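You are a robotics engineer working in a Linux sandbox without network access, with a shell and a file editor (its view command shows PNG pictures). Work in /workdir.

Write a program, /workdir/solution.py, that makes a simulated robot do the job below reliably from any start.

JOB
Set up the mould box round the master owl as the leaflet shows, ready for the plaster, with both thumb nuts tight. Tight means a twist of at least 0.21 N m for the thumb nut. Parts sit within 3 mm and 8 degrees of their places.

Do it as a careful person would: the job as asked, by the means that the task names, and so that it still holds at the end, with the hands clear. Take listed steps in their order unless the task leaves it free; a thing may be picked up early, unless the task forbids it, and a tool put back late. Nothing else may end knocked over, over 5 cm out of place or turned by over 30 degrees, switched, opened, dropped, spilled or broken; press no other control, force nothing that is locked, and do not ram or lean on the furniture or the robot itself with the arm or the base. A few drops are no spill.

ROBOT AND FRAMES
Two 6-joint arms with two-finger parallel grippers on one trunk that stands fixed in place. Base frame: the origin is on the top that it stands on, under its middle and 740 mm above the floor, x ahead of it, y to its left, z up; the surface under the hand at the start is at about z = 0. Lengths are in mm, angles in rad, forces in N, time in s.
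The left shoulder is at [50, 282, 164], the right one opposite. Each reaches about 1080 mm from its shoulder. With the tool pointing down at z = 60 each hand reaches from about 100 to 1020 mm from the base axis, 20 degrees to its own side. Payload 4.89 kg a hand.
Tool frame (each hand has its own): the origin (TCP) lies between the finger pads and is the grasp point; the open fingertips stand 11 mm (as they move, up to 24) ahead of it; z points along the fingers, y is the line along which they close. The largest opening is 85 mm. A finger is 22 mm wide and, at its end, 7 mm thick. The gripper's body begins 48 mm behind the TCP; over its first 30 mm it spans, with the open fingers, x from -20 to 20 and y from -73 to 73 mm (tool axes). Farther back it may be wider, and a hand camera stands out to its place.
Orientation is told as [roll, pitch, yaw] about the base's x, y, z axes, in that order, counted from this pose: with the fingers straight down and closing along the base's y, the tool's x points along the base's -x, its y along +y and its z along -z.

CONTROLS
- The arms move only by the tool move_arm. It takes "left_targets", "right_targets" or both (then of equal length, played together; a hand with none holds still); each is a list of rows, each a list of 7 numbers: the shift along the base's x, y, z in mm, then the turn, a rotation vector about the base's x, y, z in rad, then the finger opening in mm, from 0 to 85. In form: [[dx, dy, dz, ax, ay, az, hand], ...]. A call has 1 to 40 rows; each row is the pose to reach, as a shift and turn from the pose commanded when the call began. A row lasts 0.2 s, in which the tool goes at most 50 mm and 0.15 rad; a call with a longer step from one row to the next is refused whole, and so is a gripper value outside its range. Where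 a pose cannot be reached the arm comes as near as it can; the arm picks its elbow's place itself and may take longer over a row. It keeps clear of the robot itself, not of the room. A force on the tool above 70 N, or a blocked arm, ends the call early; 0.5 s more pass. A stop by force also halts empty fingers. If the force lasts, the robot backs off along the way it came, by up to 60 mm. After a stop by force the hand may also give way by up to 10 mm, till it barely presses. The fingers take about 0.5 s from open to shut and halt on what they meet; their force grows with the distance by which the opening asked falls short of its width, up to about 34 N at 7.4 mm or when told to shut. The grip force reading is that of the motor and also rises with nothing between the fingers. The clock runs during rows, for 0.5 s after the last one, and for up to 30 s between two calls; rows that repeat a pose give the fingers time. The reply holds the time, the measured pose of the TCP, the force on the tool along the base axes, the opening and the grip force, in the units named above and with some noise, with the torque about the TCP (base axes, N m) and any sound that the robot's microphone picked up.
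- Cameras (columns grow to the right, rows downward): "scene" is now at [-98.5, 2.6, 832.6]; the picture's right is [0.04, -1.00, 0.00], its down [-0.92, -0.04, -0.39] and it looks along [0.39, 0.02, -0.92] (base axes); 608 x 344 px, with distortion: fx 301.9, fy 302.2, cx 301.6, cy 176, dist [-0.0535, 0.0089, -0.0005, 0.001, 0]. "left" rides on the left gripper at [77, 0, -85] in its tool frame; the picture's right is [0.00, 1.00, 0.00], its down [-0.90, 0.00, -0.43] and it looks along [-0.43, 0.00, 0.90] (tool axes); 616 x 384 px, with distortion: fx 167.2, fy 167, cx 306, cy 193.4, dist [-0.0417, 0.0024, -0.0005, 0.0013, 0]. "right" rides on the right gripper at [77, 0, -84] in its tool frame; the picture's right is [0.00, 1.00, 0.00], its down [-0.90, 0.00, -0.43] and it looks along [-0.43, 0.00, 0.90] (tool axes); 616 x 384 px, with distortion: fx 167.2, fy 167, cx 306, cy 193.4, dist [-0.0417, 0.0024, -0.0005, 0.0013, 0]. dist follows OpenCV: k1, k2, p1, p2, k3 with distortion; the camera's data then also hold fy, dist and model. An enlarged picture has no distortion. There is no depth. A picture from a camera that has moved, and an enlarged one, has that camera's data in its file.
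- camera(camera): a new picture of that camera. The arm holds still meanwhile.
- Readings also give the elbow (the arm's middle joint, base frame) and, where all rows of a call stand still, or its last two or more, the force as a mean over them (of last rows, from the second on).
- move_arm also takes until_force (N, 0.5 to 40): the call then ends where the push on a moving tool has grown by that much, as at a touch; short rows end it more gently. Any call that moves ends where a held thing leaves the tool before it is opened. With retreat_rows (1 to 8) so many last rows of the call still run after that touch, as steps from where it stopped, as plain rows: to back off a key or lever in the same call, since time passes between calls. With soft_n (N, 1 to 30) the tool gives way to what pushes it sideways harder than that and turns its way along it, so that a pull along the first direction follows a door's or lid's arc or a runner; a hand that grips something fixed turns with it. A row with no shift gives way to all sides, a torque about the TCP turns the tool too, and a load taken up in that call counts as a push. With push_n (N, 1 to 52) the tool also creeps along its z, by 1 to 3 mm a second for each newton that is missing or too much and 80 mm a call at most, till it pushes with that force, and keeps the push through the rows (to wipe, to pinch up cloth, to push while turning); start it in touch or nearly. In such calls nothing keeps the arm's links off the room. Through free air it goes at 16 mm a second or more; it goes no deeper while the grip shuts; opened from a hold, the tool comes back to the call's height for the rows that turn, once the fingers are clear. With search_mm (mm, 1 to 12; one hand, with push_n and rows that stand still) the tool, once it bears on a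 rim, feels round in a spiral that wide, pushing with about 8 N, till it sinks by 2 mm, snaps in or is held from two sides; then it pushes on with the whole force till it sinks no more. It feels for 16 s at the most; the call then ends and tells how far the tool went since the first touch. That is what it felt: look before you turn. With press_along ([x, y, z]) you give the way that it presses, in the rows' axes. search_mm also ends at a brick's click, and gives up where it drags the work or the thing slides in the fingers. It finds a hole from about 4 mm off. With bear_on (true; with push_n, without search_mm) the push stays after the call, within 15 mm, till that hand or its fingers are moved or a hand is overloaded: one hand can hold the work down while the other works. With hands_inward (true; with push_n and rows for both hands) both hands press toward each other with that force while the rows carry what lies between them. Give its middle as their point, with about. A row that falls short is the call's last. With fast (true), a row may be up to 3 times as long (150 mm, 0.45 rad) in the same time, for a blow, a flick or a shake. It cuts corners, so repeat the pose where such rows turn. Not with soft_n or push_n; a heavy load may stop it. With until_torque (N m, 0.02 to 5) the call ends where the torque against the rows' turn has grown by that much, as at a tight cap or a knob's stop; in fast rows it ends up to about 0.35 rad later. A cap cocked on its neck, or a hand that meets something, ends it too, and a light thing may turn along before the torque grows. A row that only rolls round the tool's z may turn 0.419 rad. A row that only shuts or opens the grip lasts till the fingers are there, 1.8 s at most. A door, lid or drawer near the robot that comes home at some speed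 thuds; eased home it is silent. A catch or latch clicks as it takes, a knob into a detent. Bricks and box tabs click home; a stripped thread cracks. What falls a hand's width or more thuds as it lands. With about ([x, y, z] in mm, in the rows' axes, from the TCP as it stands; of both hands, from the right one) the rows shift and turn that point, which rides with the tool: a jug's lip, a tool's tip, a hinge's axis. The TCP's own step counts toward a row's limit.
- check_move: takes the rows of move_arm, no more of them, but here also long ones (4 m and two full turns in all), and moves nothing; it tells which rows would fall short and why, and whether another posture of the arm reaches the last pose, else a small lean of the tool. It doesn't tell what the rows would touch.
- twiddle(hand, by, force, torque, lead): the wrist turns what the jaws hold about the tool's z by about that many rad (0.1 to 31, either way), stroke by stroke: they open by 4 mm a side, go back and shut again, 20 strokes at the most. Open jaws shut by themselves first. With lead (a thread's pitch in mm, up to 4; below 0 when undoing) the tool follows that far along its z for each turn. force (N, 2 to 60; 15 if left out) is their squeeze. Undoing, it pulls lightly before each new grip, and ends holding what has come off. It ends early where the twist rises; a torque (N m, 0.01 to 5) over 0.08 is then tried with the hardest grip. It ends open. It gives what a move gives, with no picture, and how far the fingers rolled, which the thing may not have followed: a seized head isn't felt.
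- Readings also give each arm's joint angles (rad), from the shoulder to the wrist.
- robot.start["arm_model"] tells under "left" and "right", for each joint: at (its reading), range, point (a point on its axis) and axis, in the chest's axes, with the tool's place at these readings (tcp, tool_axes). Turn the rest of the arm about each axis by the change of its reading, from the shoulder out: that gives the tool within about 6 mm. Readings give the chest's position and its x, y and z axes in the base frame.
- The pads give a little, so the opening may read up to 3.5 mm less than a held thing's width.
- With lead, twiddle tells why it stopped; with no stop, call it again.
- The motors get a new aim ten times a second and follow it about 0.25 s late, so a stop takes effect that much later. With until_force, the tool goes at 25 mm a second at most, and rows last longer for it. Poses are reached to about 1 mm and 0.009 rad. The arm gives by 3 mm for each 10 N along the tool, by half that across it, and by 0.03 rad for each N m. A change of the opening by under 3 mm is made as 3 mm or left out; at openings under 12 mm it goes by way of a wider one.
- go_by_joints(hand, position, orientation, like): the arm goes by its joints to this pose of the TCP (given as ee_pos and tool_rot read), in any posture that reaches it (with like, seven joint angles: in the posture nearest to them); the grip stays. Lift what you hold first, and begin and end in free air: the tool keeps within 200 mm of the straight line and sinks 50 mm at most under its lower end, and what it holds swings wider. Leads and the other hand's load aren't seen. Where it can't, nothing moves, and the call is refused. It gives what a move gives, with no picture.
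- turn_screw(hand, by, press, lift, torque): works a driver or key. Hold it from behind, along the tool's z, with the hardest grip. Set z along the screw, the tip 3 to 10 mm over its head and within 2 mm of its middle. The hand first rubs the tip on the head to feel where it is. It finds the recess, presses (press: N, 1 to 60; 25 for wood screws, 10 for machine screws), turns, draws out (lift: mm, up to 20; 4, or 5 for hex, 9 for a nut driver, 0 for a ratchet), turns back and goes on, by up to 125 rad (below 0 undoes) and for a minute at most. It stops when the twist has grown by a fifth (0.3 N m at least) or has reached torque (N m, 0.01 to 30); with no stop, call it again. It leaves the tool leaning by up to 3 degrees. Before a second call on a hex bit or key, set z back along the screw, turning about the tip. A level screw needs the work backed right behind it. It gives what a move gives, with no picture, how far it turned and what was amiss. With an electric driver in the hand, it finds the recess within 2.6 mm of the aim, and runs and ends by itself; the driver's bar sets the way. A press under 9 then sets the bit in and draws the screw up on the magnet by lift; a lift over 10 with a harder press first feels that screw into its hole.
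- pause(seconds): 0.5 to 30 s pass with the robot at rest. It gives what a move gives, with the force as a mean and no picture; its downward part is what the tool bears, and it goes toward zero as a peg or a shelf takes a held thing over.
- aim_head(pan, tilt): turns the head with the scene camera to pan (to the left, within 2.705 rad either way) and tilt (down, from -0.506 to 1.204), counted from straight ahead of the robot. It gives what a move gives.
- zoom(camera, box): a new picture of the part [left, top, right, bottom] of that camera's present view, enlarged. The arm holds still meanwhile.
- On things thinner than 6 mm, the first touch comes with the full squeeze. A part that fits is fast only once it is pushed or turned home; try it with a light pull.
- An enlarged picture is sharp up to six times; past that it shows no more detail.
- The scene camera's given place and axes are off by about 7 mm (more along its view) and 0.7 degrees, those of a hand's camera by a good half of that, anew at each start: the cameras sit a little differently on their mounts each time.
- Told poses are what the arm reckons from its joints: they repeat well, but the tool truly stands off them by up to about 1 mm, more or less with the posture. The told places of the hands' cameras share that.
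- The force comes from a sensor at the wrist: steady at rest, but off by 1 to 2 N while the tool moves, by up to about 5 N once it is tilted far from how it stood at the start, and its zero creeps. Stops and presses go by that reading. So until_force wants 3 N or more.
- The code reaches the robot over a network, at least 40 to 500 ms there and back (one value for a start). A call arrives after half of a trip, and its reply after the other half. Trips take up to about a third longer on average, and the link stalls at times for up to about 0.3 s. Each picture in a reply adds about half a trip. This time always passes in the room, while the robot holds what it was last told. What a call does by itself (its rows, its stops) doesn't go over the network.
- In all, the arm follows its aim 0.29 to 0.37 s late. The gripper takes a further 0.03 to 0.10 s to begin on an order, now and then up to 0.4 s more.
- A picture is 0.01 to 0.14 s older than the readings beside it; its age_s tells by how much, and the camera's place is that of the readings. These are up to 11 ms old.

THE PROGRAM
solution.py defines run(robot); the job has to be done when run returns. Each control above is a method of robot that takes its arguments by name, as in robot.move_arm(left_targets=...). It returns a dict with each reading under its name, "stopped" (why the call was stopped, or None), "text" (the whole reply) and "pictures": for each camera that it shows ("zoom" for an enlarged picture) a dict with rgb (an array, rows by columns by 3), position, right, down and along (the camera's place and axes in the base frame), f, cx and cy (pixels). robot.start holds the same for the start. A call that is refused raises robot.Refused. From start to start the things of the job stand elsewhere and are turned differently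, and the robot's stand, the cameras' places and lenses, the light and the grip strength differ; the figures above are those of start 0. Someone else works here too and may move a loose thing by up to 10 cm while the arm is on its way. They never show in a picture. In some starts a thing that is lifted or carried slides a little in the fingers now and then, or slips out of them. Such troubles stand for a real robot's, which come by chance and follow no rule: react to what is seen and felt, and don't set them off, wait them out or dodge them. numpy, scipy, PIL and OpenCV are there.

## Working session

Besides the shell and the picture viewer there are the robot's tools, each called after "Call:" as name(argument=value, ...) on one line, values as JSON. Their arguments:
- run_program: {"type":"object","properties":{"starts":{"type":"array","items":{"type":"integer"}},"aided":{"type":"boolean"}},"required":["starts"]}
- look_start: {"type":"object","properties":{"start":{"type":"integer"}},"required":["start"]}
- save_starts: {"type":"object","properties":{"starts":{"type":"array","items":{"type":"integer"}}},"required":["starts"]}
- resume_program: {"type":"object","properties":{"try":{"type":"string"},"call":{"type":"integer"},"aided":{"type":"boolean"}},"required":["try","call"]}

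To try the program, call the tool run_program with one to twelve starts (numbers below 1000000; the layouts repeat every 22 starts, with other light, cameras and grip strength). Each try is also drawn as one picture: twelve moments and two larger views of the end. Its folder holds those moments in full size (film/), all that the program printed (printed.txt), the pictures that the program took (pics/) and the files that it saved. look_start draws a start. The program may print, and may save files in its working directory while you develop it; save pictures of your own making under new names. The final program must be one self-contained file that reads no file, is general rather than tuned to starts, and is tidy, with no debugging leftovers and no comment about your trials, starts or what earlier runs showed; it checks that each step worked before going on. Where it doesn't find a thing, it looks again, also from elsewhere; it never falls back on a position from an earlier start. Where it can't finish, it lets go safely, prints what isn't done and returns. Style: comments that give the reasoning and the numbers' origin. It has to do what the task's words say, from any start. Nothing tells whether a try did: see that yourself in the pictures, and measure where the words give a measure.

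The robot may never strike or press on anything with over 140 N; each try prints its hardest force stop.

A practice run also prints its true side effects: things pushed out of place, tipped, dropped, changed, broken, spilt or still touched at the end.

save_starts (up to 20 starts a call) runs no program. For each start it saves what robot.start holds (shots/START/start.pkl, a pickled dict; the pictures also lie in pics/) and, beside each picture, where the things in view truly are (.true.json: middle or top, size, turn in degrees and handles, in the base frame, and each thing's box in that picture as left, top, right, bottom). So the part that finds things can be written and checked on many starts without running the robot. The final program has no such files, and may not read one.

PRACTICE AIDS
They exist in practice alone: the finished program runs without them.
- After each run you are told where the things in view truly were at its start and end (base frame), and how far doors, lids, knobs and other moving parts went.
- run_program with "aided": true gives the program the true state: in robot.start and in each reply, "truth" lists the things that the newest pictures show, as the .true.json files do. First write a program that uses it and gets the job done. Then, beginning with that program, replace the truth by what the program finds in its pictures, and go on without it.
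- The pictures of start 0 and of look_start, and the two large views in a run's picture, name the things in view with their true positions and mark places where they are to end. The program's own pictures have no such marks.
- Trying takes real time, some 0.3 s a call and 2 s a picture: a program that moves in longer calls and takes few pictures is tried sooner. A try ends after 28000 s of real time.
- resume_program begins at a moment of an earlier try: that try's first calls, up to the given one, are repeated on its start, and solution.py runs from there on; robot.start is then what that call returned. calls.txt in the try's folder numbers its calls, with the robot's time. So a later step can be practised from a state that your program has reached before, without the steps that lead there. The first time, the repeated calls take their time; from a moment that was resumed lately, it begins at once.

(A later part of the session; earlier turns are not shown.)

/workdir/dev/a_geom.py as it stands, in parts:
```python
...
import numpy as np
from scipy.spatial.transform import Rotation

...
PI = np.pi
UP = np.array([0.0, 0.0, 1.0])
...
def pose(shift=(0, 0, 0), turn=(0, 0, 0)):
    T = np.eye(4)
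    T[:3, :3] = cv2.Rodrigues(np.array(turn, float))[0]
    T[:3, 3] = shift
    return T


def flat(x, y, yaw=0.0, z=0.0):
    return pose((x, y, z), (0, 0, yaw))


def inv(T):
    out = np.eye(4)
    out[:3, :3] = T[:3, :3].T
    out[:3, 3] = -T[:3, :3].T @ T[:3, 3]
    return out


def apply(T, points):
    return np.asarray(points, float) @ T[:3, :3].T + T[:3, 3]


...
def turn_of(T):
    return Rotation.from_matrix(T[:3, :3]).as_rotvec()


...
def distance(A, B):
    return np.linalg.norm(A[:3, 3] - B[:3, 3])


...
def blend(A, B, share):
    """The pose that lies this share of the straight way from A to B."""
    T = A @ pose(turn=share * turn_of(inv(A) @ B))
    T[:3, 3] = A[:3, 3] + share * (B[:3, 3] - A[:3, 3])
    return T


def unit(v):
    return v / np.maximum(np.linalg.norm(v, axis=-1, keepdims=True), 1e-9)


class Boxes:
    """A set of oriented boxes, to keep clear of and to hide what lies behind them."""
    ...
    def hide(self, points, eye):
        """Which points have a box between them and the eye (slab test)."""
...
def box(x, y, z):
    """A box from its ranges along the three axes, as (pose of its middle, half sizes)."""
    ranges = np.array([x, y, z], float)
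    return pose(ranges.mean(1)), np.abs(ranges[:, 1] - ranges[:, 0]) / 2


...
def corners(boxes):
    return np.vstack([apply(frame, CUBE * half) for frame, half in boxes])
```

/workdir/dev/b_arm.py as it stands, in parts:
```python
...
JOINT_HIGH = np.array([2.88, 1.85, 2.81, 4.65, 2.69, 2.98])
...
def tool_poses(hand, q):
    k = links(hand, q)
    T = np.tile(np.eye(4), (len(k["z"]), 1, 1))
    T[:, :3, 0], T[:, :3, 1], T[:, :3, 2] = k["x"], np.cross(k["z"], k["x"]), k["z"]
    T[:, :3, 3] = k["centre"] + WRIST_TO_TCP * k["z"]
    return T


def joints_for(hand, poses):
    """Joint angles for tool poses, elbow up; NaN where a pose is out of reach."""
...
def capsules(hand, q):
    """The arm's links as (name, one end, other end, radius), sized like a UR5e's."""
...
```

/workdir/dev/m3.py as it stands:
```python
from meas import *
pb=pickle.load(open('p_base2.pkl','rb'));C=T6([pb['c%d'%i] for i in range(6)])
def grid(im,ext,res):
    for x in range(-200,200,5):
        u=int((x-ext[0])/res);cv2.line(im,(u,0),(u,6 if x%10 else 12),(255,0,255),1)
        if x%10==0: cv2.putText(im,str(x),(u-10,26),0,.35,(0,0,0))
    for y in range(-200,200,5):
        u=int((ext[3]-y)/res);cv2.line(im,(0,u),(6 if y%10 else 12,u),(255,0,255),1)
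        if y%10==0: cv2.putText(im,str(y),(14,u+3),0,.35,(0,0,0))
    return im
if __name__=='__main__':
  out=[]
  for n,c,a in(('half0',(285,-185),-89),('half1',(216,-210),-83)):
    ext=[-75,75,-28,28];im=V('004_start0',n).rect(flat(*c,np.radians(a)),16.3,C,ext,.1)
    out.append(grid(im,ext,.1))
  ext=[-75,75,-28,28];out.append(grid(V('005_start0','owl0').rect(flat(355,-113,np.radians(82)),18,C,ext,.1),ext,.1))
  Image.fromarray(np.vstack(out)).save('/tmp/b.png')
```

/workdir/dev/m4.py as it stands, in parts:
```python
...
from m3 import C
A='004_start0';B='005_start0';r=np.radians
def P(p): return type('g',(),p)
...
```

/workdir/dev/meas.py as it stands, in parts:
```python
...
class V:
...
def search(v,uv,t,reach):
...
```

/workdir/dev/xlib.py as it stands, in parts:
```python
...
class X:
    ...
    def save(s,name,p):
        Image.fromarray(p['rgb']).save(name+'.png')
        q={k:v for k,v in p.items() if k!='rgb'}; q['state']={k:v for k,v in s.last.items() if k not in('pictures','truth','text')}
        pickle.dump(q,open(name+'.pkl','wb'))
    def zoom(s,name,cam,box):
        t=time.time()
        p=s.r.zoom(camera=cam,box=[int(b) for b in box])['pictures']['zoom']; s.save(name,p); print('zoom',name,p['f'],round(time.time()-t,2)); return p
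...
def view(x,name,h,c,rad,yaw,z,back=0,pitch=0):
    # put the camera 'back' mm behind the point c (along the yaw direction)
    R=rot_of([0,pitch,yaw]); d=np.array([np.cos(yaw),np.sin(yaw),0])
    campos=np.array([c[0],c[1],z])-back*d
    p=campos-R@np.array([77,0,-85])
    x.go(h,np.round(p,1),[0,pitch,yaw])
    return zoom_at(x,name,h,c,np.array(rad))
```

Call:
run_program(starts=[0], aided=true)

```text
start 0: the program ran to its end; ended at 178 s after 625 calls; force stops 0; side effects: none; picture: runs/006_start0/film.png
truly, at the start (base frame, mm): mould base middle [301.0, 74.0, 57.0], turned -94.0 degrees; long mould board middle [295.0, 342.0, 41.0], turned -115.0 degrees; short mould board middle [212.0, 380.0, 37.0], turned -115.0 degrees; long mould board middle [337.0, 322.0, 41.0], turned -115.0 degrees; short mould board middle [253.0, 361.0, 37.0], turned -115.0 degrees; clay bed half middle [216.0, -210.0, 8.0], turned -83.0 degrees; clay bed half middle [285.0, -185.0, 8.0], turned -89.0 degrees; master owl middle [355.0, -113.0, 19.0], turned 82.0 degrees; pouring plug middle [445.0, 65.0, 13.0], turned 127.0 degrees; register stud middle [40.0, -158.0, 12.0], turned -24.0 degrees; register stud middle [502.0, -321.0, 12.0], turned -68.0 degrees; register stud middle [376.0, -366.0, 12.0], turned 93.0 degrees; register stud middle [467.0, -50.0, 12.0], turned -55.0 degrees; clamp claw middle [112.0, -291.0, 9.0], turned 42.0 degrees; clamp claw middle [77.0, -210.0, 9.0], turned -37.0 degrees; thumb nut middle [98.0, 123.0, 9.0], turned -179.0 degrees
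truly, at the end (base frame, mm): mould base middle [301.0, 74.0, 57.0], turned -94.0 degrees; long mould board middle [295.0, 342.0, 41.0], turned -115.0 degrees; short mould board middle [212.0, 380.0, 37.0], turned -115.0 degrees; long mould board middle [337.0, 322.0, 41.0], turned -115.0 degrees; short mould board middle [253.0, 361.0, 37.0], turned -115.0 degrees; clay bed half middle [216.0, -210.0, 8.0], turned -83.0 degrees; clay bed half middle [285.0, -185.0, 8.0], turned -89.0 degrees; master owl middle [355.0, -113.0, 19.0], turned 82.0 degrees; pouring plug middle [445.0, 65.0, 13.0], turned 127.0 degrees; register stud middle [40.0, -158.0, 12.0], turned -24.0 degrees; register stud middle [502.0, -321.0, 12.0], turned -68.0 degrees; register stud middle [376.0, -366.0, 12.0], turned 93.0 degrees; register stud middle [467.0, -50.0, 12.0], turned -55.0 degrees; clamp claw middle [112.0, -291.0, 9.0], turned 42.0 degrees; clamp claw middle [77.0, -210.0, 9.0], turned -37.0 degrees; thumb nut middle [98.0, 123.0, 9.0], turned -179.0 degrees
time: 1.5
left_ee_pos: [500.7, 253.9, 336.0]
left_tool_rot: [0.0, -0.002, 0.002]
left_force: [-0.2, -0.1, 0.3]
left_ft_torque: [0.02, -0.03, 0.0]
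left_grip_width: 85.3
left_gripper_force: 0.0
left_joint angles: [0.072, -0.096, 0.0, 1.689, 1.595, 1.571, 0.073]
left_elbow: [19.1, 416.1, 587.1]
right_e
85 stopped in row 20 (right hand): the force on the tool changed by as much as was asked; the commanded pose now lies on the row's line, as far along as the tool got [200.1, -80.2, 10.8] [-0.3, -0.5, 1.2] 85.3 138.1
   [200.1, -80.2, 10.8] [0.1, -0.8, 0.9]
   up [200.1 -80.2  30.8] [199.8, -80.5, 30.5]
   gbj [200.1, -79.7, 79.9] [0.002, 0.002, -0.004] 141.2
60 stopped in row 18 (right hand): the force on the tool changed by as much as was asked; the commanded pose now lies on the row's line, as far along as the tool got [200.2, -79.6, 18.7] [-0.8, -0.6, 1.4] 60.5 147.3
   [200.2, -79.7, 18.7] [-0.8, -0.8, 1.2]
   up [200.2 -79.7  38.7] [199.9, -80.3, 38.5]
   gbj [199.9, -79.6, 80.4] [0.002, 0.0, -0.004] 150.5
40 stopped in row 18 (right hand): the force on the tool changed by as much as was asked; the commanded pose now lies on the row's line, as far along as the tool got [199.9, -79.9, 22.4] [-0.6, 0.5, 1.6] 39.9 156.3
   [199.9, -80.0, 22.5] [-0.9, 0.0, 0.8]
   up [199.9 -80.   42.5] [200.2, -79.9, 41.9]
   gbj [200.2, -79.9, 79.8] [0.003, 0.0, -0.003] 159.5
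24 stopped in row 17 (right hand): the force on the tool changed by as much as was asked; the commanded pose now lies on the row's line, as far along as the tool got [200.6, -79.6, 23.9] [-0.1, -0.2, 1.3] 23.9 165.3
   [200.5, -79.6, 23.9] [-0.3, -0.1, 0.8]
   up [200.5 -79.6  43.9] [200.1, -80.3, 43.8]
   gbj [200.1, -80.1, 80.2] [0.003, 0.0, -0.003] 168.7
12 stopped in row 17 (right hand): the force on the tool changed by as much as was asked; the commanded pose now lies on the row's line, as far along as the tool got [200.3, -79.9, 24.3] [0.0, -0.2, 0.6] 12.0 174.5
   [200.2, -80.0, 24.3] [-0.4, -0.4, 0.2]
   up [200.2 -80.   44.3] [199.8, -79.9, 44.4]
   gbj [200.2, -79.7, 80.0] [0.003, 0.0, -0.003] 177.6
```

```bash
cd /workdir/dev; cat a_geom.py b_arm.py > /tmp/k.py; cat >> /tmp/k.py <<'EOF'
import pickle,re
np.set_printoptions(precision=2,suppress=True,linewidth=160)
log,chk=pickle.load(open('/workdir/runs/006_start0/log.pkl','rb'))
E=np.array([np.r_[m[:3,3]-c[:3,3],1000*turn_of(m@inv(c))] for t,c,m,q,f,g in log if t=='big'])
print('mean',E.mean(0),'std',E.std(0),'max',abs(E).max(0))
Q=np.array([np.degrees(joints_for('right',c)[0]) for t,c,m,q,f,g in log[:77]]);M=np.array([np.degrees(joints_for('right',m)[0]) for t,c,m,q,f,g in log[:77]])
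Rr=np.degrees(np.array([l[3] for l in log[:77]]))
D=Rr-Q;print('joint err deg mean',D[:27].mean(0),'std',D[:27].std(0)*100,abs(D).max(0))
print('corr with direction',[np.mean(D[1:27,j]*np.sign(np.diff(Q[:27,j]))).round(3) for j in range(6)])
for i in list(range(26,57,1))+list(range(57,77,2)):
    t,c,m,q,f,g=log[i];print(t,m[:3,3]-c[:3,3],Q[i],Rr[i])
EOF
python3 /tmp/k.py
```

```text
mean [-0.13 -0.25 -0.04  0.53 -0.16  0.92] std [0.29 0.3  0.26 2.56 2.5  2.31] max [0.69 0.68 0.5  6.4  5.57 5.14]
joint err deg mean [-0.02 -0.06  0.05  0.03 -0.02 -0.08] std [10.9   7.9   6.68 12.72 15.68 15.95] [0.22 0.28 0.18 0.33 0.37 0.41]
corr with direction [np.float64(0.083), np.float64(0.015), np.float64(0.011), np.float64(-0.058), np.float64(-0.033), np.float64(0.004)]
big [-0.5 -0.3  0.1] [ 33.57  -6.99 118.51 111.53  90.    10.65] [ 33.58  -6.99 118.49 111.33  90.01  10.6 ]
x [0.05 0.   0.1 ] [ 33.55  -6.96 118.49 111.53  90.    10.63] [ 33.52  -6.99 118.49 111.5   89.9   10.43]
x [-0.2  0.   0. ] [ 33.53  -6.94 118.47 111.53  90.    10.61] [ 33.52  -6.99 118.49 111.5   89.9   10.49]
x [-0.35  0.    0.  ] [ 33.51  -6.91 118.45 111.54  90.    10.59] [ 33.52  -6.99 118.49 111.5   89.9   10.49]
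x [-0.7  0.   0. ] [ 33.49  -6.89 118.43 111.54  90.    10.57] [ 33.52  -6.99 118.49 111.5   89.9   10.49]
x [-0.95  0.    0.  ] [ 33.47  -6.87 118.41 111.54  90.    10.56] [ 33.52  -6.99 118.49 111.5   89.9   10.49]
x [-0.2  0.2  0.2] [ 33.45  -6.84 118.39 111.55  90.    10.54] [ 33.52  -6.88 118.37 111.5   89.9   10.43]
x [-0.45  0.2   0.2 ] [ 33.44  -6.82 118.37 111.55  90.    10.52] [ 33.52  -6.88 118.37 111.5   89.9   10.43]
x [-0.7  0.2  0.2] [ 33.42  -6.8  118.35 111.55  90.    10.5 ] [ 33.52  -6.88 118.37 111.5   89.9   10.43]
x [-0.95  0.2   0.2 ] [ 33.4   -6.77 118.33 111.56  90.    10.48] [ 33.52  -6.88 118.37 111.5   89.9   10.43]
x [-1.2  0.2  0.2] [ 33.38  -6.75 118.31 111.56  90.    10.46] [ 33.52  -6.88 118.37 111.5   89.9   10.43]
x [-0.55  0.1   0.  ] [ 33.36  -6.73 118.29 111.56  90.    10.44] [ 33.4   -6.82 118.32 111.61  89.9   10.31]
x [-0.8  0.1  0. ] [ 33.34  -6.7  118.27 111.57  90.    10.42] [ 33.4   -6.82 118.32 111.61  89.9   10.31]
x [-1.05  0.1   0.  ] [ 33.32  -6.68 118.25 111.57  90.    10.4 ] [ 33.4   -6.82 118.32 111.61  89.9   10.31]
x [-1.3  0.1  0. ] [ 33.3   -6.66 118.23 111.57  90.    10.38] [ 33.4   -6.82 118.32 111.61  89.9   10.31]
x [-1.55  0.1   0.  ] [ 33.28  -6.63 118.21 111.58  90.    10.37] [ 33.4   -6.82 118.32 111.61  89.9   10.31]
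x [-1.3  0.1  0. ] [ 33.3   -6.66 118.23 111.57  90.    10.38] [ 33.4   -6.82 118.32 111.61  89.9   10.31]
x [-1.05  0.1   0.  ] [ 33.32  -6.68 118.25 111.57  90.    10.4 ] [ 33.4   -6.82 118.32 111.61  89.9   10.31]
x [-0.8  0.1  0. ] [ 33.34  -6.7  118.27 111.57  90.    10.42] [ 33.4   -6.82 118.32 111.61  89.9   10.31]
x [-0.55  0.1   0.  ] [ 33.36  -6.73 118.29 111.56  90.    10.44] [ 33.4   -6.82 118.32 111.61  89.9   10.31]
x [-0.3  0.1  0. ] [ 33.38  -6.75 118.31 111.56  90.    10.46] [ 33.4   -6.82 118.32 111.61  89.9   10.31]
x [-1.05  0.3   0.1 ] [ 33.4   -6.77 118.33 111.56  90.    10.48] [ 33.52  -6.88 118.37 111.61  89.9   10.43]
x [-0.8  0.2  0.1] [ 33.42  -6.8  118.35 111.55  90.    10.5 ] [ 33.52  -6.88 118.37 111.61  89.9   10.43]
x [-0.55  0.2   0.1 ] [ 33.44  -6.82 118.37 111.55  90.    10.52] [ 33.52  -6.88 118.37 111.5   89.9   10.43]
x [-0.3  0.2  0.1] [ 33.45  -6.84 118.39 111.55  90.    10.54] [ 33.52  -6.88 118.37 111.61  89.9   10.43]
x [-0.05  0.3   0.1 ] [ 33.47  -6.87 118.41 111.54  90.    10.56] [ 33.52  -6.88 118.37 111.61  89.9   10.43]
x [-0.8  0.1  0. ] [ 33.49  -6.89 118.43 111.54  90.    10.57] [ 33.52  -6.99 118.49 111.5   89.9   10.49]
x [-0.55  0.1   0.  ] [ 33.51  -6.91 118.45 111.54  90.    10.59] [ 33.52  -6.99 118.49 111.5   89.9   10.49]
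x [-0.3  0.1  0. ] [ 33.53  -6.94 118.47 111.53  90.    10.61] [ 33.52  -6.99 118.49 111.5   89.9   10.49]
x [-0.05  0.1   0.  ] [ 33.55  -6.96 118.49 111.53  90.    10.63] [ 33.52  -6.99 118.49 111.5   89.9   10.49]
x [0.2 0.1 0. ] [ 33.57  -6.99 118.51 111.53  90.    10.65] [ 33.52  -6.99 118.49 111.5   89.9   10.49]
z [-0.7  0.  -0.1] [ 33.57  -6.93 118.62 111.69  90.    10.65] [ 33.58  -6.99 118.72 111.73  89.9   10.49]
z [-0.7 -0.1  0.1] [ 33.57  -6.81 118.84 112.02  90.    10.65] [ 33.58  -6.88 118.89 112.13  89.9   10.49]
z [-0.7  0.2 -0.1] [ 33.57  -6.7  119.05 112.36  90.    10.65] [ 33.58  -6.82 119.12 112.41  89.9   10.49]
z [-0.7 -0.1 -0.2] [ 33.57  -6.58 119.27 112.69  90.    10.65] [ 33.58  -6.59 119.4  112.7   89.9   10.49]
z [-0.6  0.   0.7] [ 33.57  -6.46 119.48 113.02  90.    10.65] [ 33.58  -6.59 119.52 112.87  89.9   10.49]
z [-0.9  0.   0.5] [ 33.57  -6.34 119.69 113.36  90.    10.65] [ 33.58  -6.42 119.69 113.27  89.9   10.49]
z [-0.6  0.1  0.4] [ 33.57  -6.21 119.9  113.69  90.    10.65] [ 33.58  -6.3  119.92 113.62  89.9   10.49]
z [-0.6  0.   0.3] [ 33.57  -6.09 120.11 114.03  90.    10.65] [ 33.58  -6.19 120.21 114.02  89.9   10.49]
z [-0.5  0.   0.3] [ 33.57  -5.96 120.32 114.36  90.    10.65] [ 33.58  -6.02 120.38 114.31  89.9   10.49]
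z [-0.7  0.  -0.1] [ 33.57  -5.83 120.53 114.7   90.    10.65] [ 33.58  -5.9  120.61 114.71  89.9   10.49]
```

```bash
cd /workdir/dev; cat >> b_arm.py <<'EOF'

def tip_reach(opening):
    """How far the fingertips stand ahead of the TCP. They swing on 57 mm links; this
    gives the told 11 mm when open and 24 mm when shut, and agrees with touching the table."""
    return np.sqrt(57.15 ** 2 - (opening / 2 - 5.1) ** 2) - 32.3


def hand_boxes(opening):
    """The gripper in the tool frame, from the told sizes and from pictures of it."""
    half, tip = opening / 2, tip_reach(opening)
    boxes = [box((-15, 15), (-38, 38), (-105, -48)),
             box((-38, 38), (-38, 38), (-135, -103)),
             box((-55, -30), (-18, 18), (-122, -82)),       # the box opposite the camera
             box((64, 99), (-14, 14), (-117, -83)),         # the camera
             box((38, 66), (-6, 6), (-126, -102))]          # its stalk
    for s in (-1, 1):
        boxes += [box((-11, 11), (s * half, s * (half + 7.5)), (tip - 38, tip)),
                  box((-7, 7), (s * half, s * (half + 14.5)), (tip - 42, tip - 6)),
                  box((-17, 17), (s * (half + 2), s * (half + 34)), (tip - 66, tip - 42)),
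                  box((-19, 19), (s * max(half - 14, 5), s * (62 + opening / 7.7)), (tip - 104, tip - 62))]
    return boxes


def hand_balls(opening):
    """The gripper as balls (x, y, z, radius) in the tool frame, for planning."""
    half, tip = opening / 2, tip_reach(opening)
    balls = [(0, 0, -66, 20), (0, 0, -90, 26), (0, 0, -122, 40), (-41, 0, -102, 25), (82, 0, -100, 21),
             (52, 0, -114, 12)]
    knuckle = np.array([half + 27.5, tip - 52])
    driver = np.array([61 + opening / 21, -67 - opening / 3.9])
    for s in (-1, 1):
        balls += [(x, s * (half + 3.75), tip - z, 4.2) for x in (-7.2, 0, 7.2) for z in (4, 11, 19, 28)]
        balls += [(0, s * (half + 8), tip - z, 7.5) for z in (13, 23, 33)]
        balls += [(x, s * (half + 11), tip - 46, 9) for x in (-10, 10)]
        balls += [(0, s * 27, -92, 19), (0, s * (half / 2 + 10), tip / 2 - 65, 19)]
        for share in (0, 0.33, 0.67, 1):
            y, z = knuckle + share * (driver - knuckle)
            balls += [(x, s * y, z, 9) for x in (-7, 7)]
    return np.array(balls)

EOF
cat a_geom.py b_arm.py > /tmp/k.py; cat >> /tmp/k.py <<'EOF'
import pickle,re,collections
np.set_printoptions(precision=1,suppress=True,linewidth=160)
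log,chk=pickle.load(open('/workdir/runs/006_start0/log.pkl','rb'))
JOINT_LOW=np.array([-2.967,-1.658,.035,-1.152,-3,-3.054]);JOINT_HIGH=np.array([2.967,1.955,2.862,4.76,3,3.054])
print(collections.Counter(re.sub(r'[-\d.]+','#',c[3])[:95] for c in chk).most_common(12))
def balls(h,q):
    out=[]
    for n,a,b,r in capsules(h,q):
        m=int(np.linalg.norm(b-a)/10)+2
        out+= [(n,np.c_[a+np.linspace(0,1,m)[:,None]*(b-a),np.full(m,r)])]
    T=tool_poses(h,q)[0];hb=hand_balls(85);out.append(('hand',np.c_[apply(T,hb[:,:3]),hb[:,3]]));return dict(out)
def dist(a,b): return (np.linalg.norm(a[:,None,:3]-b[None,:,:3],axis=2)-a[:,None,3]-b[None,:,3]).min()
def report(h,q):
    B=balls(h,q);d={}
    for a in('hand','wrist3','wrist2','wrist1','fore'):
        for b in('foot','column','shoulder','upper'):
            if (a,b)!=('fore','upper'): d[a+'-'+b]=dist(B[a],B[b])
    k=min(d,key=d.get)
    allb=np.vstack([B[a] for a in('hand','wrist3','wrist2','wrist1','fore')])
    pole=np.hypot(allb[:,0],allb[:,1])-allb[:,3];i=pole.argmin()
    return k,d[k],pole[i],allb[i]
S=[];OK=[]
for h,M,B,text,ql,qr in chk:
    if 'every' in text:
        q=joints_for(h,B)
        if not np.isnan(q).any(): OK.append(report(h,q))
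        continue
    m=re.search(r'row 2 \(row 2: (.*?); short by ([\d.]+)',text)
    if not m or 'body' not in m[1]: continue
    f=1-float(m[2])/distance(M,B);q=joints_for(h,blend(M,B,f))
    if np.isnan(q).any(): continue
    S.append(report(h,q))
own=[s for s in S if s[2]>110];print(len(S),len(own))
for k in set(s[0] for s in own): print(k,np.percentile([s[1] for s in own if s[0]==k],[0,25,50,75,100]),sum(s[0]==k for s in own))
print('ok own min',sorted((round(s[1]),s[0]) for s in OK)[:12])
pole=[s for s in S if s[2]<=110 and s[1]>45]
print('pole stop',np.percentile([s[2] for s in pole],[0,10,25,50,75,90,100]),len(pole))
for s in sorted(pole,key=lambda s:-s[2])[:14]: print(round(s[2]),s[3])
print('pole ok');
for s in sorted(OK,key=lambda s:s[2])[:10]: print(round(s[2]),s[3])
pickle.dump(0,open('/tmp/x','wb'))
EOF
python3 /tmp/k.py
```

```text
[("left hand would fall short: row # (row #: the arm would meet the robot's body; short by # mm an", 172), ('every row is in reach', 163), ("right hand would fall short: row # (row #: the arm would meet the robot's body; short by # mm a", 154), ('right hand would fall short: row # (row #: the arm would meet the other arm; short by # mm and ', 18), ('left hand would fall short: row # (row #: the arm would meet the other arm; short by # mm and #', 13)]
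326 217
hand-foot [34.4 34.4 34.4 34.4 34.4] 1
wrist1-column [36.3 37.  37.2 37.4 38.3] 39
hand-shoulder [ 3.9 19.  21.2 25.7 36.7] 175
wrist2-upper [39.5 39.5 39.6 39.6 39.7] 2
ok own min [(0, 'hand-shoulder'), (15, 'hand-shoulder'), (24, 'hand-shoulder'), (25, 'hand-shoulder'), (28, 'hand-shoulder'), (28, 'hand-shoulder'), (29, 'hand-shoulder'), (41, 'hand-shoulder'), (42, 'wrist1-column'), (42, 'wrist1-column'), (43, 'hand-shoulder'), (43, 'wrist1-column')]
pole stop [-37.3 -25.3 -12.3   4.1  16.5  27.6  48.2] 109
48 [46.8 32.9 97.6  9. ]
36 [ 33.1 -31.  124.2   9. ]
36 [-4.1 44.5 80.5  9. ]
35 [38.7 -8.5 71.6  4.2]
35 [39.2  3.5 71.   4.2]
35 [38.5  8.  85.3  4.2]
33 [29.7 29.6 96.8  9. ]
33 [  6.8  41.1 122.2   9. ]
30 [ 32.  -12.1  99.1   4.2]
30 [ 28.2 -26.8 131.2   9. ]
30 [ 34.4  37.  179.7  21. ]
27 [ 29.5  20.8 101.5   9. ]
27 [ 34.1 -10.1  98.8   9. ]
26 [ 22.3  27.3 134.    9. ]
pole ok
-39 [ -1.7   1.8 378.1  41. ]
-31 [  9.8  -0.9 318.   41. ]
-31 [  9.6   3.3 341.6  41. ]
-21 [ 19.2   6.6 303.6  41. ]
-17 [ 14.2 -19.7 341.7  41. ]
-16 [ 24.5  -6.2 310.2  41. ]
-15 [ 11.7  22.8 322.4  41. ]
-12 [ 27.7   7.6 358.   41. ]
-11 [ 27.6  11.8 282.   41. ]
-11 [ 30.3   3.1 345.6  41. ]
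```

```bash
cd /workdir/dev; cat >> /tmp/k.py <<'EOF'
from scipy.spatial import cKDTree
allb=[]
for h,M,B,text,ql,qr in chk:
    m=re.search(r'row 2 \(row 2: (.*?); short by ([\d.]+)',text)
    if 'every' in text: T=B
    elif m: T=blend(M,B,1-float(m[2])/distance(M,B))
    else: continue
    q=joints_for(h,T)
    if np.isnan(q).any(): continue
    Bs=balls(h,q)
    for a in('hand','wrist3','wrist2','wrist1','fore'):
        b=Bs[a].copy();b[:,3]+=20 if a=='hand' else 36;allb.append(b)
allb=np.vstack(allb);allb=allb[np.hypot(allb[:,0],allb[:,1])<200]
ims=[]
def img(P):
    d=np.full(len(P),1e9)
    for r in np.unique(allb[:,3]): d=np.minimum(d,cKDTree(allb[allb[:,3]==r,:3]).query(P)[0]-r)
    return d
X,Z=np.meshgrid(np.arange(-150,150,1.),np.arange(450,0,-1.))
def sh(d):
    im=np.dstack([np.clip(128+d*6,0,255)]*3).astype(np.uint8);im[abs(d)<.6]=(0,0,255);im[:,::50]=(0,160,0);im[::50]=(0,160,0);return im
ims.append(sh(img(np.c_[X.ravel(),0*X.ravel(),Z.ravel()]).reshape(X.shape)))
for z in(40,100,150):
    X2,Y2=np.meshgrid(np.arange(-150,150,1.),np.arange(200,-250,-1.));ims.append(sh(img(np.c_[X2.ravel(),Y2.ravel(),z+0*X2.ravel()]).reshape(X2.shape)))
cv2.imwrite('/tmp/a.png',np.hstack(ims))
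EOF
python3 /tmp/k.py >/dev/null; python3 - <<'EOF'
from PIL import Image
a=Image.open('/tmp/a.png');b=Image.open('/workdir/runs/005_start0/mast.png');c=Image.open('/workdir/runs/003_start0/pics/000_scene.png').crop((240,200,380,344)).resize((373,384))
W=Image.new('RGB',(1200,834));W.paste(a,(0,0));W.paste(b,(0,450));W.paste(c,(620,450));W.save('/tmp/a.png')
EOF
```

```text
(no output)
```

View /tmp/a.png

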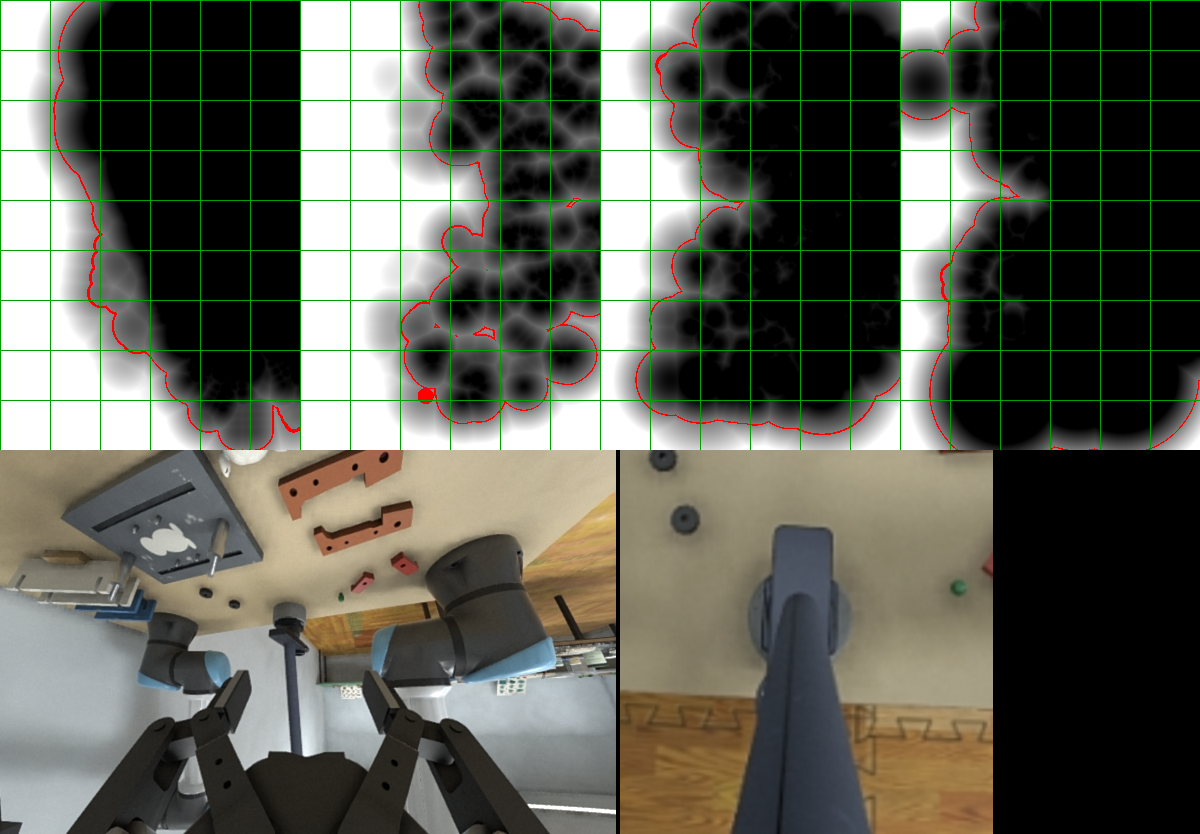

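```bash
cd /workdir/dev; cat > m5.py <<'EOF'
from meas import *
from m3 import C
import json
v=V('005_start0','mast0')
q=json.load(open('../runs/003_start0/pics/000_scene.json'))
def onY(o,d,y): return o+d*(y-o[1])/d[1]
T=v.T@C
def ray(u): return T[:3,:3]@[(u[0]-v.q['cx'])/v.q['f'],(u[1]-v.q['cy'])/v.q['f'],1]
for n,u,y in(('plate front left top',(209,160),19),('plate front right top',(297,157),-19),('plate front right bottom',(297,122),-19),('pole low',(302,200),0),('pole high',(310,380),0),('plate rear',(385,222),-19),('foot top',(300,100),0)):
    print(n,onY(T[:3,3],ray(u),y).round(0))
for u,z in(((309,232),110),((309,232),130),((309,232),150),((289,267),45),((326,268),45)):
    d=np.array(q['right'])*(u[0]-q['cx'])/q['f']+np.array(q['down'])*(u[1]-q['cy'])/q['f']+q['along'];o=np.array(q['position']);print(u,(o+d*(z-o[2])/d[2]).round(0))
EOF
python3 m5.py
```

```text
plate front left top [ 77.  19. 110.]
plate front right top [ 43. -19. 101.]
plate front right bottom [ 45. -19.  79.]
pole low [ -9.   0. 110.]
pole high [-29.   0. 223.]
plate rear [-133.  -19.   93.]
foot top [-1.  0. 41.]
(309, 232) [ 64.  -9. 110.]
(309, 232) [ 59.  -8. 130.]
(309, 232) [ 55.  -8. 150.]
(289, 267) [-12.  38.  45.]
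(326, 268) [-11. -55.  45.]
```

```bash
cd /workdir/dev; cat > c_shapes.py <<'EOF'

# ----------------------------------------------------------------------------
# Shapes: unions of convex pieces, plus lines that lie in their faces.
# ----------------------------------------------------------------------------

def ring(x, y, z, a, b=None, start=0.0, end=2 * PI, n=25):
    t = np.linspace(start, end, n)
    return np.c_[x + a * np.cos(t), y + (b or a) * np.sin(t), np.full(n, z)]


def lathe(profile, x=0.0):
    """A convex turned piece from (radius, height) pairs."""
    return np.vstack([ring(x, 0, z, r, n=33)[:-1] for r, z in profile])


def prism(outline, z0, z1):
    return np.array([(x, y, z) for x, y in outline for z in (z0, z1)], float)


def brick(x, y, z):
    return corners([box(x, y, z)])


def egg(middle, radii, bluntness=2.0, roll=0.0):
    """An ellipsoid round the x axis; a bluntness over 2 makes its flanks straighter."""
    t = np.linspace(-PI / 2, PI / 2, 15)
    along = np.sign(t) * np.abs(np.sin(t)) ** (2 / bluntness)
    across = np.abs(np.cos(t)) ** (2 / bluntness)
    round_x = np.linspace(0, 2 * PI, 24, endpoint=False)
    points = np.array([(a, r * np.cos(w), r * np.sin(w)) for a, r in zip(along, across) for w in round_x])
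    return apply(pose(middle, (roll, 0, 0)), np.unique(points.round(5), axis=0) * radii)


class Shape:
    """Holds points along all edges that a picture may show, `step` mm apart.
    A line is (points, normal of the face that it lies in)."""

    def __init__(self, pieces, lines=(), step=1.5):
        hulls = [ConvexHull(piece) for piece in pieces]
        self.pieces = [hull.points[hull.vertices] for hull in hulls]
        self.planes = [np.unique(hull.equations.round(5), axis=0) for hull in hulls]
        self.cloud = np.vstack(self.pieces)
        self.middle = (self.cloud.min(0) + self.cloud.max(0)) / 2
        self.radius = np.linalg.norm(self.cloud - self.middle, axis=1).max()
        self.boxes = [box(*zip(piece.min(0), piece.max(0))) for piece in self.pieces]
        samples = [self._hull_edges(hull, i, step) for i, hull in enumerate(hulls)]
        for points, normal in lines:
            normals = np.tile(normal, (len(points) - 1, 1))
            samples.append(self._along(points[:-1], points[1:], normals, normals, step))
        self.points, self.ways, self.left, self.right = np.split(np.vstack(samples), 4, axis=1)
        # Facets under 25 degrees apart stand for a round face, which shows only its outline.
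        bend = (self.left * self.right).sum(1)
        self.sharp = (bend < np.cos(np.radians(25))) | (bend > 1 - 1e-9)

    @staticmethod
    def _along(a, b, left, right, step):
        count = np.maximum(np.round(np.linalg.norm(b - a, axis=1) / step), 1).astype(int)
        edge = np.repeat(np.arange(len(a)), count)
        share = np.concatenate([(np.arange(n) + 0.5) / n for n in count])[:, None]
        return np.hstack([a[edge] + share * (b - a)[edge], unit(b - a)[edge], left[edge], right[edge]])

    def _hull_edges(self, hull, index, step):
        face, k = np.nonzero(hull.neighbors > np.arange(len(hull.simplices))[:, None])
        left, right = hull.equations[face, :3], hull.equations[hull.neighbors[face, k], :3]
        a, b = (hull.points[hull.simplices[face, (k + i) % 3]] for i in (1, 2))
        bent = (left * right).sum(1) < 1 - 1e-5
        samples = self._along(a[bent], b[bent], left[bent], right[bent], step)
        for i, planes in enumerate(self.planes):       # seams between pieces do not show
            if i != index:
                samples = samples[(samples[:, :3] @ planes[:, :3].T + planes[:, 3]).max(1) > 0.05]
        return samples

    def hides(self, points, eye, grow):
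        """Which points lie behind this shape grown by so many mm; all in the shape's frame."""
        hidden = np.zeros(len(points), bool)
        for planes in self.planes:
            start = points @ planes[:, :3].T + planes[:, 3] - grow
            fall = start - (planes[:, :3] @ eye + planes[:, 3] - grow)
            cross = start / np.where(np.abs(fall) < 1e-9, 1e-9, fall)
            enter = np.where(fall >= 0, cross, 0).max(1)
            leave = np.where(fall < 0, cross, 1).min(1)
            hidden |= np.maximum(enter, 0) < np.minimum(leave, 1)
        return hidden

    def edges_seen_from(self, eye):
        sight = unit(eye - self.points)
        left, right = (sight * self.left).sum(1), (sight * self.right).sum(1)
        outline = (left > 0) != (right > 0)
        seen = np.nonzero(outline | (self.sharp & (np.minimum(left, right) > 0.05)))[0]
        seen = seen[~self.hides(self.points[seen], eye, -0.2)]
        return self.points[seen], self.ways[seen]


# All sizes below were measured in enlarged hand-camera pictures of the parts.
# A part's origin lies under its middle, with x along its length.

PLATE_TOP, GROOVE_FLOOR, BOX_TOP, SCREW_TOP = 22.0, 14.0, 84.0, 113.6
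CLAY_HEIGHT = 16.0
POST_X, GROOVE_Y, NOTCH_X = 98.0, 50.0, 74.0
SLOT = 4.35                     # half the width of the grooves and notches; boards are 8 thick
STUD_HOLES = ((-54.0, 33.0), (50.0, 33.0))
CLAW_HOLE_X = 9.0


def base_shape():
    """The painted owl's head points to -x, which tells the base's two ends apart."""
    pieces = [brick((-120, 120), (-78, 78), (2, PLATE_TOP))]
    lines = [ring(-38.5, 0, PLATE_TOP, 16.2, 18.15, 0.7, 2 * PI - 0.7)]
    for s in (-1, 1):
        pieces += [lathe([(9, PLATE_TOP), (9, BOX_TOP)], s * POST_X),
                   lathe([(4, BOX_TOP), (4, SCREW_TOP - 1), (3, SCREW_TOP)], s * POST_X)]
        groove = np.array([(1, 1), (-1, 1), (-1, -1), (1, -1), (1, 1)]) * (95.5, SLOT) + (0, s * GROOVE_Y)
        lines += [np.c_[groove, np.full(5, PLATE_TOP)],
                  ring(-1.4, 0, PLATE_TOP, 28.05, 20.55, s * 0.7, s * 2.5, 13),
                  ring(26, s * 12.55, PLATE_TOP, 5, 10.25, -s * 1.2, s * 2.8, 13)]
    return Shape(pieces, [(line, UP) for line in lines], step=3.0)


def clay_shape(side):
    """The half that lies at +y (side 1) or -y. Its origin is that of the whole bed.
    The outline is cut into convex slices where its inner edge turns inward."""
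    inner = [[(-69, 0.3), (-55.3, 0.3), (-51.8, 13)], [(-51.8, 13), (-44, 19.2)], [(-44, 19.2), (-27, 20), (-13, 21.6)],
             [(-13, 21.6), (12.2, 22.6), (18.2, 25.6)], [(18.2, 25.6), (30.4, 25.6)],
             [(30.4, 25.6), (30.9, 8.9), (69, 16)]]
    flip = np.array([1, side, 1])
    pieces = [prism(edge + [(edge[-1][0], 45.1), (edge[0][0], 45.1)], 0, CLAY_HEIGHT) * flip for edge in inner]
    lines = [(ring(x, y, CLAY_HEIGHT, 4.8) * flip, UP) for x, y in STUD_HOLES]
    lines += [(ring(x, 34, z, 3.4) * flip, way) for x in (-25, 20) for z, way in ((CLAY_HEIGHT, UP), (0, -UP))]
    return Shape(pieces, lines, step=2.0)


def board_shape(length, height, notch_at, notch_z):
    """A board with two notches that span the heights notch_z."""
    rest = (0, notch_z[0]) if notch_z[0] else (notch_z[1], height)
    spans = [(-length / 2, -notch_at - SLOT), (-notch_at + SLOT, notch_at - SLOT), (notch_at + SLOT, length / 2)]
    return Shape([brick((-length / 2, length / 2), (-4, 4), rest)]
                 + [brick(span, (-4, 4), notch_z) for span in spans], step=2.0)


def owl_shape(p=(-25.6, 15.6, 14.8, 17.2, 15.6, 10.5, 16.5, 25, 19.6, 16.5, 2.4, 37.3, 12.7, 24, 5, 6.5, 11.5, 0.6)):
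    return Shape([egg((p[0], 0, p[1]), p[2:5]), egg((p[5], 0, p[6]), p[7:10], p[10]),
                  egg((-21.5, 0, 30), (3, 8.5, 9))]
                 + [egg((p[11], s * p[12], p[13]), p[14:17], roll=-s * p[17]) for s in (-1, 1)], step=3.0)


def plug_shape():
    return Shape([prism([(-18.3, -8), (18.3, -14.8), (18.3, 14.8), (-18.3, 8)], 0, 26)])


def stud_shape(p=(3.8, 4.4, 10, 7.5, 19.3, 5.6, 23.2)):
    return Shape([lathe([(p[0], 0), (p[1], 0.8), (p[1], p[2])]),
                  lathe([(p[3], p[2]), (p[3], p[4]), (p[5], p[6])])], step=1.0)


def claw_shape():
    """A bar on two feet; the toe that hooks over the short board is at -x."""
    return Shape([brick((-27, 27), (-12, 12), (6, 17)), brick((-27, -22), (-12, 12), (0, 6)),
                  brick((19, 27), (-12, 12), (0, 6))],
                 [(ring(CLAW_HOLE_X, 0, 17, 4.8), UP), (ring(CLAW_HOLE_X, 0, 6, 4.8), -UP)])


def nut_shape():
    """The knob's twelve lobes reach from 14.2 to 15 mm; their mean stands for them."""
    return Shape([lathe([(9, 0), (9, 5.6)]), lathe([(13.8, 5.6), (14.6, 6.4), (14.6, 16.2), (13.8, 17)])],
                 [(ring(0, 0, 17, 4.3, n=49), UP), (ring(0, 0, 0, 4.3, n=49), -UP)])

EOF
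sed -i 's/^from scipy.spatial.transform import Rotation/from scipy.spatial import ConvexHull\nfrom scipy.spatial.transform import Rotation/' a_geom.py
cat > d_view.py <<'EOF'

# ----------------------------------------------------------------------------
# Pictures, and fitting a shape's edges to them.
# ----------------------------------------------------------------------------

def camera_pose(picture):
    T = np.eye(4)
    T[:3, :3] = Rotation.from_matrix(np.c_[picture["right"], picture["down"], picture["along"]]).as_matrix()
    T[:3, 3] = picture["position"]
    return T


class View:
    """A picture without distortion, with its camera's pose."""

    def __init__(self, rgb, T, f, centre, camera):
        self.rgb, self.T, self.f, self.centre, self.camera = rgb, T, f, np.array(centre, float), camera
        self.eye = T[:3, 3]
        self.size = np.array(rgb.shape[1::-1])
        self.smooth = cv2.GaussianBlur(rgb.astype(np.float32), (0, 0), 0.7)
        # Most pixels lie on plain faces, so the median step between them is the grain.
        grain = np.median(np.linalg.norm(self.smooth[::3, 2:] - self.smooth[::3, :-2], axis=2))
        self.faintest_edge = max(5.0, 2.2 * grain)
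        self.screens = Boxes([])                        # the fingers, where they are in the way

    def project(self, points):
        c = apply(inv(self.T), points)
        return c[..., :2] / np.maximum(c[..., 2:], 1.0) * self.f + self.centre

    def on_level(self, pixels, z):
        """Where the sight lines of these pixels meet the height z (far off if they do not)."""
        flat_rays = (np.asarray(pixels, float) - self.centre) / self.f
        rays = np.concatenate([flat_rays, np.ones_like(flat_rays[..., :1])], -1) @ self.T[:3, :3].T
        return self.eye + rays * (z - self.eye[2]) / np.minimum(rays[..., 2:], -1e-3)

    def pixels_per_mm(self, point):
        return self.f / max(apply(inv(self.T), point)[2], 1.0)

    def inside(self, pixels, border=0.0):
        return ((pixels > border) & (pixels < self.size - 1 - border)).all(-1)

    def edges_near(self, pixels, along, reach):
        """For each pixel, the offset across `along` to the likeliest edge within reach."""
        across = np.c_[-along[:, 1], along[:, 0]]
        steps = np.arange(-int(reach) - 2, int(reach) + 3)
        grid = pixels[:, None] + steps[:, None] * across[:, None]
        strips = [(grid + k * along[:, None]).astype(np.float32) for k in (-1.5, 0, 1.5)]
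        colour = sum(cv2.remap(self.smooth, s[..., 0], s[..., 1], cv2.INTER_LINEAR,
                               borderMode=cv2.BORDER_REPLICATE) for s in strips) / 3
        rise = np.linalg.norm(colour[:, 2:] - colour[:, :-2], axis=2)
        before, here, after, steps = rise[:, :-2], rise[:, 1:-1], rise[:, 2:], steps[2:-2]
        peak = (here >= before) & (here >= after) & (here > self.faintest_edge)
        # The square root keeps a glaring edge from outbidding a fair one that is nearer.
        merit = peak * np.sqrt(here) * np.exp(-(steps / reach) ** 2)
        at = np.arange(len(pixels)), merit.argmax(1)
        bend = np.minimum(before[at] - 2 * here[at] + after[at], -1e-6)
        offset = steps[at[1]] + np.clip(0.5 * (before[at] - after[at]) / bend, -0.5, 0.5)
        return across, offset, peak[at]


def visible_edges(shape, T, view, others):
    """The shape's edge points that this view can show; `others` are (shape, pose) in the way."""
    points, ways = shape.edges_seen_from(apply(inv(T), view.eye))
    world = apply(T, points)
    # Edges at the table drown in their own shadow.
    keep = view.inside(view.project(world), 3) & (world[:, 2] > 2.5) & ~view.screens.hide(world, view.eye)
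    for other, at in others:
        index = np.nonzero(keep)[0]
        keep[index] = ~other.hides(apply(inv(at), world[index]), apply(inv(at), view.eye), 0.8)
    return points[keep], ways[keep]


def edge_offsets(points, ways, T, view, reach):
    pixels = view.project(apply(T, points))
    along = unit(view.project(apply(T, points + 0.2 * ways)) - pixels)
    return (pixels, *view.edges_near(pixels, along, reach))


def fit(shape, guess, view, doubt, reach, others=(), pivot=None):
    """Moves a shape from `guess` until its edges lie on those in the view.
    doubt: how far the guess may be off in the six ways of the frame `pivot` (mm, rad).
    reach: how far to look for edges at first (mm).
    Returns the pose and the share of its visible edges that the picture bears out."""
    middle = apply(guess, shape.middle)
    pivot = pose(middle) if pivot is None else pivot
    scale = view.pixels_per_mm(middle)
    firmness = np.diag(1 / np.array(doubt, float) ** 2)
    change, T = np.zeros(6), guess
    for i, pixels_off in enumerate(np.geomspace(max(reach * scale, 3), 2.5, 7)):
        if i % 3 == 0:
            points, ways = visible_edges(shape, T, view, others)
        if len(points) < 20:
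            return T, 0.0
        pixels, across, offset, found = edge_offsets(points, ways, T, view, pixels_off)
        target = (pixels * across).sum(1) + offset
        for _ in range(3):
            world = apply(T, points)
            c = apply(inv(view.T), world)
            miss = target - (view.project(world) * across).sum(1)
            slope = np.c_[across, -(across * c[:, :2]).sum(1) / c[:, 2]] * view.f / c[:, 2:]
            slope = slope @ view.T[:3, :3].T @ pivot[:3, :3]
            J = np.c_[slope, np.cross(apply(inv(pivot), world), slope)]
            weight = found / (1 + (miss / max(pixels_off / 3.5, 0.7)) ** 2)
            change += np.linalg.solve(J.T * weight @ J + firmness, J.T @ (weight * miss) - firmness @ change)
            T = pivot @ pose(change[:3], change[3:]) @ inv(pivot) @ guess
    # The shapes are true to about 0.4 mm, and an edge is placed to about a pixel.
    near = max(1.2, 0.4 * scale)
    _, _, offset, found = edge_offsets(points, ways, T, view, near + 1)
    return T, float(np.mean(found & (np.abs(offset) < near)))

EOF
cat > tl.py <<'EOF'
import pickle,sys,glob,time
from PIL import Image
def load(*mods):
    g=sys._getframe(1).f_globals
    for m in mods: exec(compile(open(f'/workdir/dev/{m}.py').read(),m,'exec'),g)
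def sheet(ims,cols,path='/tmp/a.png',sc=1):
    import numpy as np,cv2
    h=max(i.shape[0] for i in ims);w=max(i.shape[1] for i in ims);rows=(len(ims)+cols-1)//cols
    W=np.zeros((h*rows,w*cols,3),np.uint8)
    for k,i in enumerate(ims): W[k//cols*h:k//cols*h+i.shape[0],k%cols*w:k%cols*w+i.shape[1]]=i
    Image.fromarray(cv2.resize(W,None,fx=sc,fy=sc,interpolation=cv2.INTER_AREA)).save(path)
def dots(im,uv,c=(255,0,255)):
    import numpy as np,cv2
    for u in uv: cv2.circle(im,tuple(int(round(x*8)) for x in np.clip(u,-1e4,1e4)),6,c,-1,cv2.LINE_AA,3)
EOF
cat > m6.py <<'EOF'
from tl import *
load('a_geom','b_arm','c_shapes','d_view')
from scipy.optimize import least_squares
pb=pickle.load(open('p_base2.pkl','rb'));C=pose([pb['c%d'%i] for i in range(3)],[pb['c%d'%i] for i in range(3,6)])
def V(run,n,C=C):
    q=pickle.load(open(f'../runs/{run}/{n}.pkl','rb'));return View(np.array(Image.open(f'../runs/{run}/{n}.png').convert('RGB')),camera_pose(q)@C,q['f'],(q['cx'],q['cy']),'right')
def tune(make,p,views,Ts,doubt,steps):
    p=np.array(p,float)
    def cost(p,refit=False):
        s=make(tuple(p));c=0
        for i,v in enumerate(views):
            if refit: Ts[i],sc=fit(s,Ts[i],v,doubt,2.5)
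            P,D=visible_edges(s,Ts[i],v,());px,n,o,f=edge_offsets(P,D,Ts[i],v,8)
            c+=np.mean(np.log1p((np.where(f,o,8)/1.5)**2))
        return c
    for it in range(len(steps)):
        best=cost(p,True)
        for j in range(len(p)):
            for sg in(1,-1):
                while 1:
                    q=p.copy();q[j]+=sg*steps[it]*(.1 if abs(p[j])<3 else 1);c=cost(q)
                    if c<best-1e-4: best,p=c,q
                    else: break
        print(round(best,3),p.round(2).tolist(),flush=True)
    ims=[]
    for v,T in zip(views,Ts):
        s=make(tuple(p));T,sc=fit(s,T,v,doubt,2);im=v.rgb.copy();dots(im,v.project(apply(T,visible_edges(s,T,v,())[0])));ims.append(im);print(T[:3,3].round(1),sc)
    return ims
A='004_start0';B='005_start0';r=np.radians
ims=tune(owl_shape,owl_shape.__defaults__[0],[V(B,'owl0'),V(B,'owl1'),V(B,'owl2')],[flat(355,-113,r(82))]*3,[.1,.1,.05,1e-4,1e-4,.01],[1,.5,.25])
ims+=tune(stud_shape,stud_shape.__defaults__[0],[V(A,'stud0'),V(A,'stud1'),V(B,'claw2')],[flat(376,-366),flat(502,-321),flat(40,-158)],[1,1,.3,1e-4,1e-4,1e-4],[.4,.2,.1])
v=V(A,'rack1',np.eye(4));s=board_shape(190,70,74,(39,70));T,sc=fit(s,flat(337,322,r(-115),6),v,[5,5,5,.02,.02,.02],6);print(sc)
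im=v.rgb.copy();dots(im,v.project(apply(T,visible_edges(s,T,v,())[0])));ims.append(im)
sheet(ims,3)
EOF
time python3 m6.py
cat > e5.py <<'EOF'
import pickle
def run(robot):
    r=robot.aim_head(pan=0.0,tilt=1.17)
    w=robot.camera(camera='scene');out={'wide':w['pictures']['scene'],'zooms':[],'truth':[],'reply':{k:v for k,v in r.items() if k not in('pictures',)}}
    p=out['wide'];T=camera_pose(p)
    c=apply(inv(T),[(x,y,0) for x in(-110,780) for y in(-660,700)]);uv=c[:,:2]/c[:,2:]*p['f']+[p['cx'],p['cy']];print(uv)
    lo=np.maximum(uv.min(0),0);hi=np.minimum(uv.max(0),[608,344])
    for i in range(3):
        for j in range(3):
            a=lo+(hi-lo)*[i/3,j/3];b=lo+(hi-lo)*[(i+1)/3,(j+1)/3]
            z=robot.zoom(camera='scene',box=[int(a[0]),int(a[1]),int(b[0])+1,int(b[1])+1]);out['zooms'].append(z['pictures']['zoom']);out['truth']+=z['truth']
    pickle.dump(out,open('survey.pkl','wb'))
EOF
cat a_geom.py b_arm.py c_shapes.py d_view.py e5.py > ../solution.py
```

```text
3.807 [-25.6, 15.6, 14.8, 17.2, 17.6, 11.5, 15.5, 23.0, 20.6, 16.5, 2.4, 37.3, 12.7, 24.0, 5.0, 5.5, 11.5, 0.7]
3.551 [-26.1, 14.6, 14.8, 17.2, 17.6, 11.0, 15.5, 24.0, 20.6, 16.0, 2.35, 37.3, 12.7, 24.0, 5.0, 5.5, 11.0, 0.65]
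3.246 [-26.1, 14.6, 14.8, 17.2, 17.6, 11.0, 15.5, 24.0, 20.35, 16.25, 2.35, 37.3, 12.7, 24.0, 4.75, 5.5, 11.0, 0.68]
[ 354.4 -112.9   -0. ] 0.7096774193548387
[ 354.8 -112.8   -0. ] 0.6526315789473685
[ 354. -113.    0.] 0.6106870229007634
2.094 [3.8, 4.4, 10.4, 7.1, 19.7, 5.6, 23.2]
2.004 [3.8, 4.4, 10.4, 7.1, 19.9, 5.6, 23.2]
2.02 [3.8, 4.4, 10.3, 7.1, 19.8, 5.6, 23.2]
[ 3.750e+02 -3.659e+02 -3.000e-01] 0.9367088607594937
[ 5.021e+02 -3.200e+02 -4.000e-01] 0.9883720930232558
[  38.5 -157.6   -0.8] 0.9186046511627907
0.602
real	0m9.308s
user	0m15.927s
sys	0m0.254s
```

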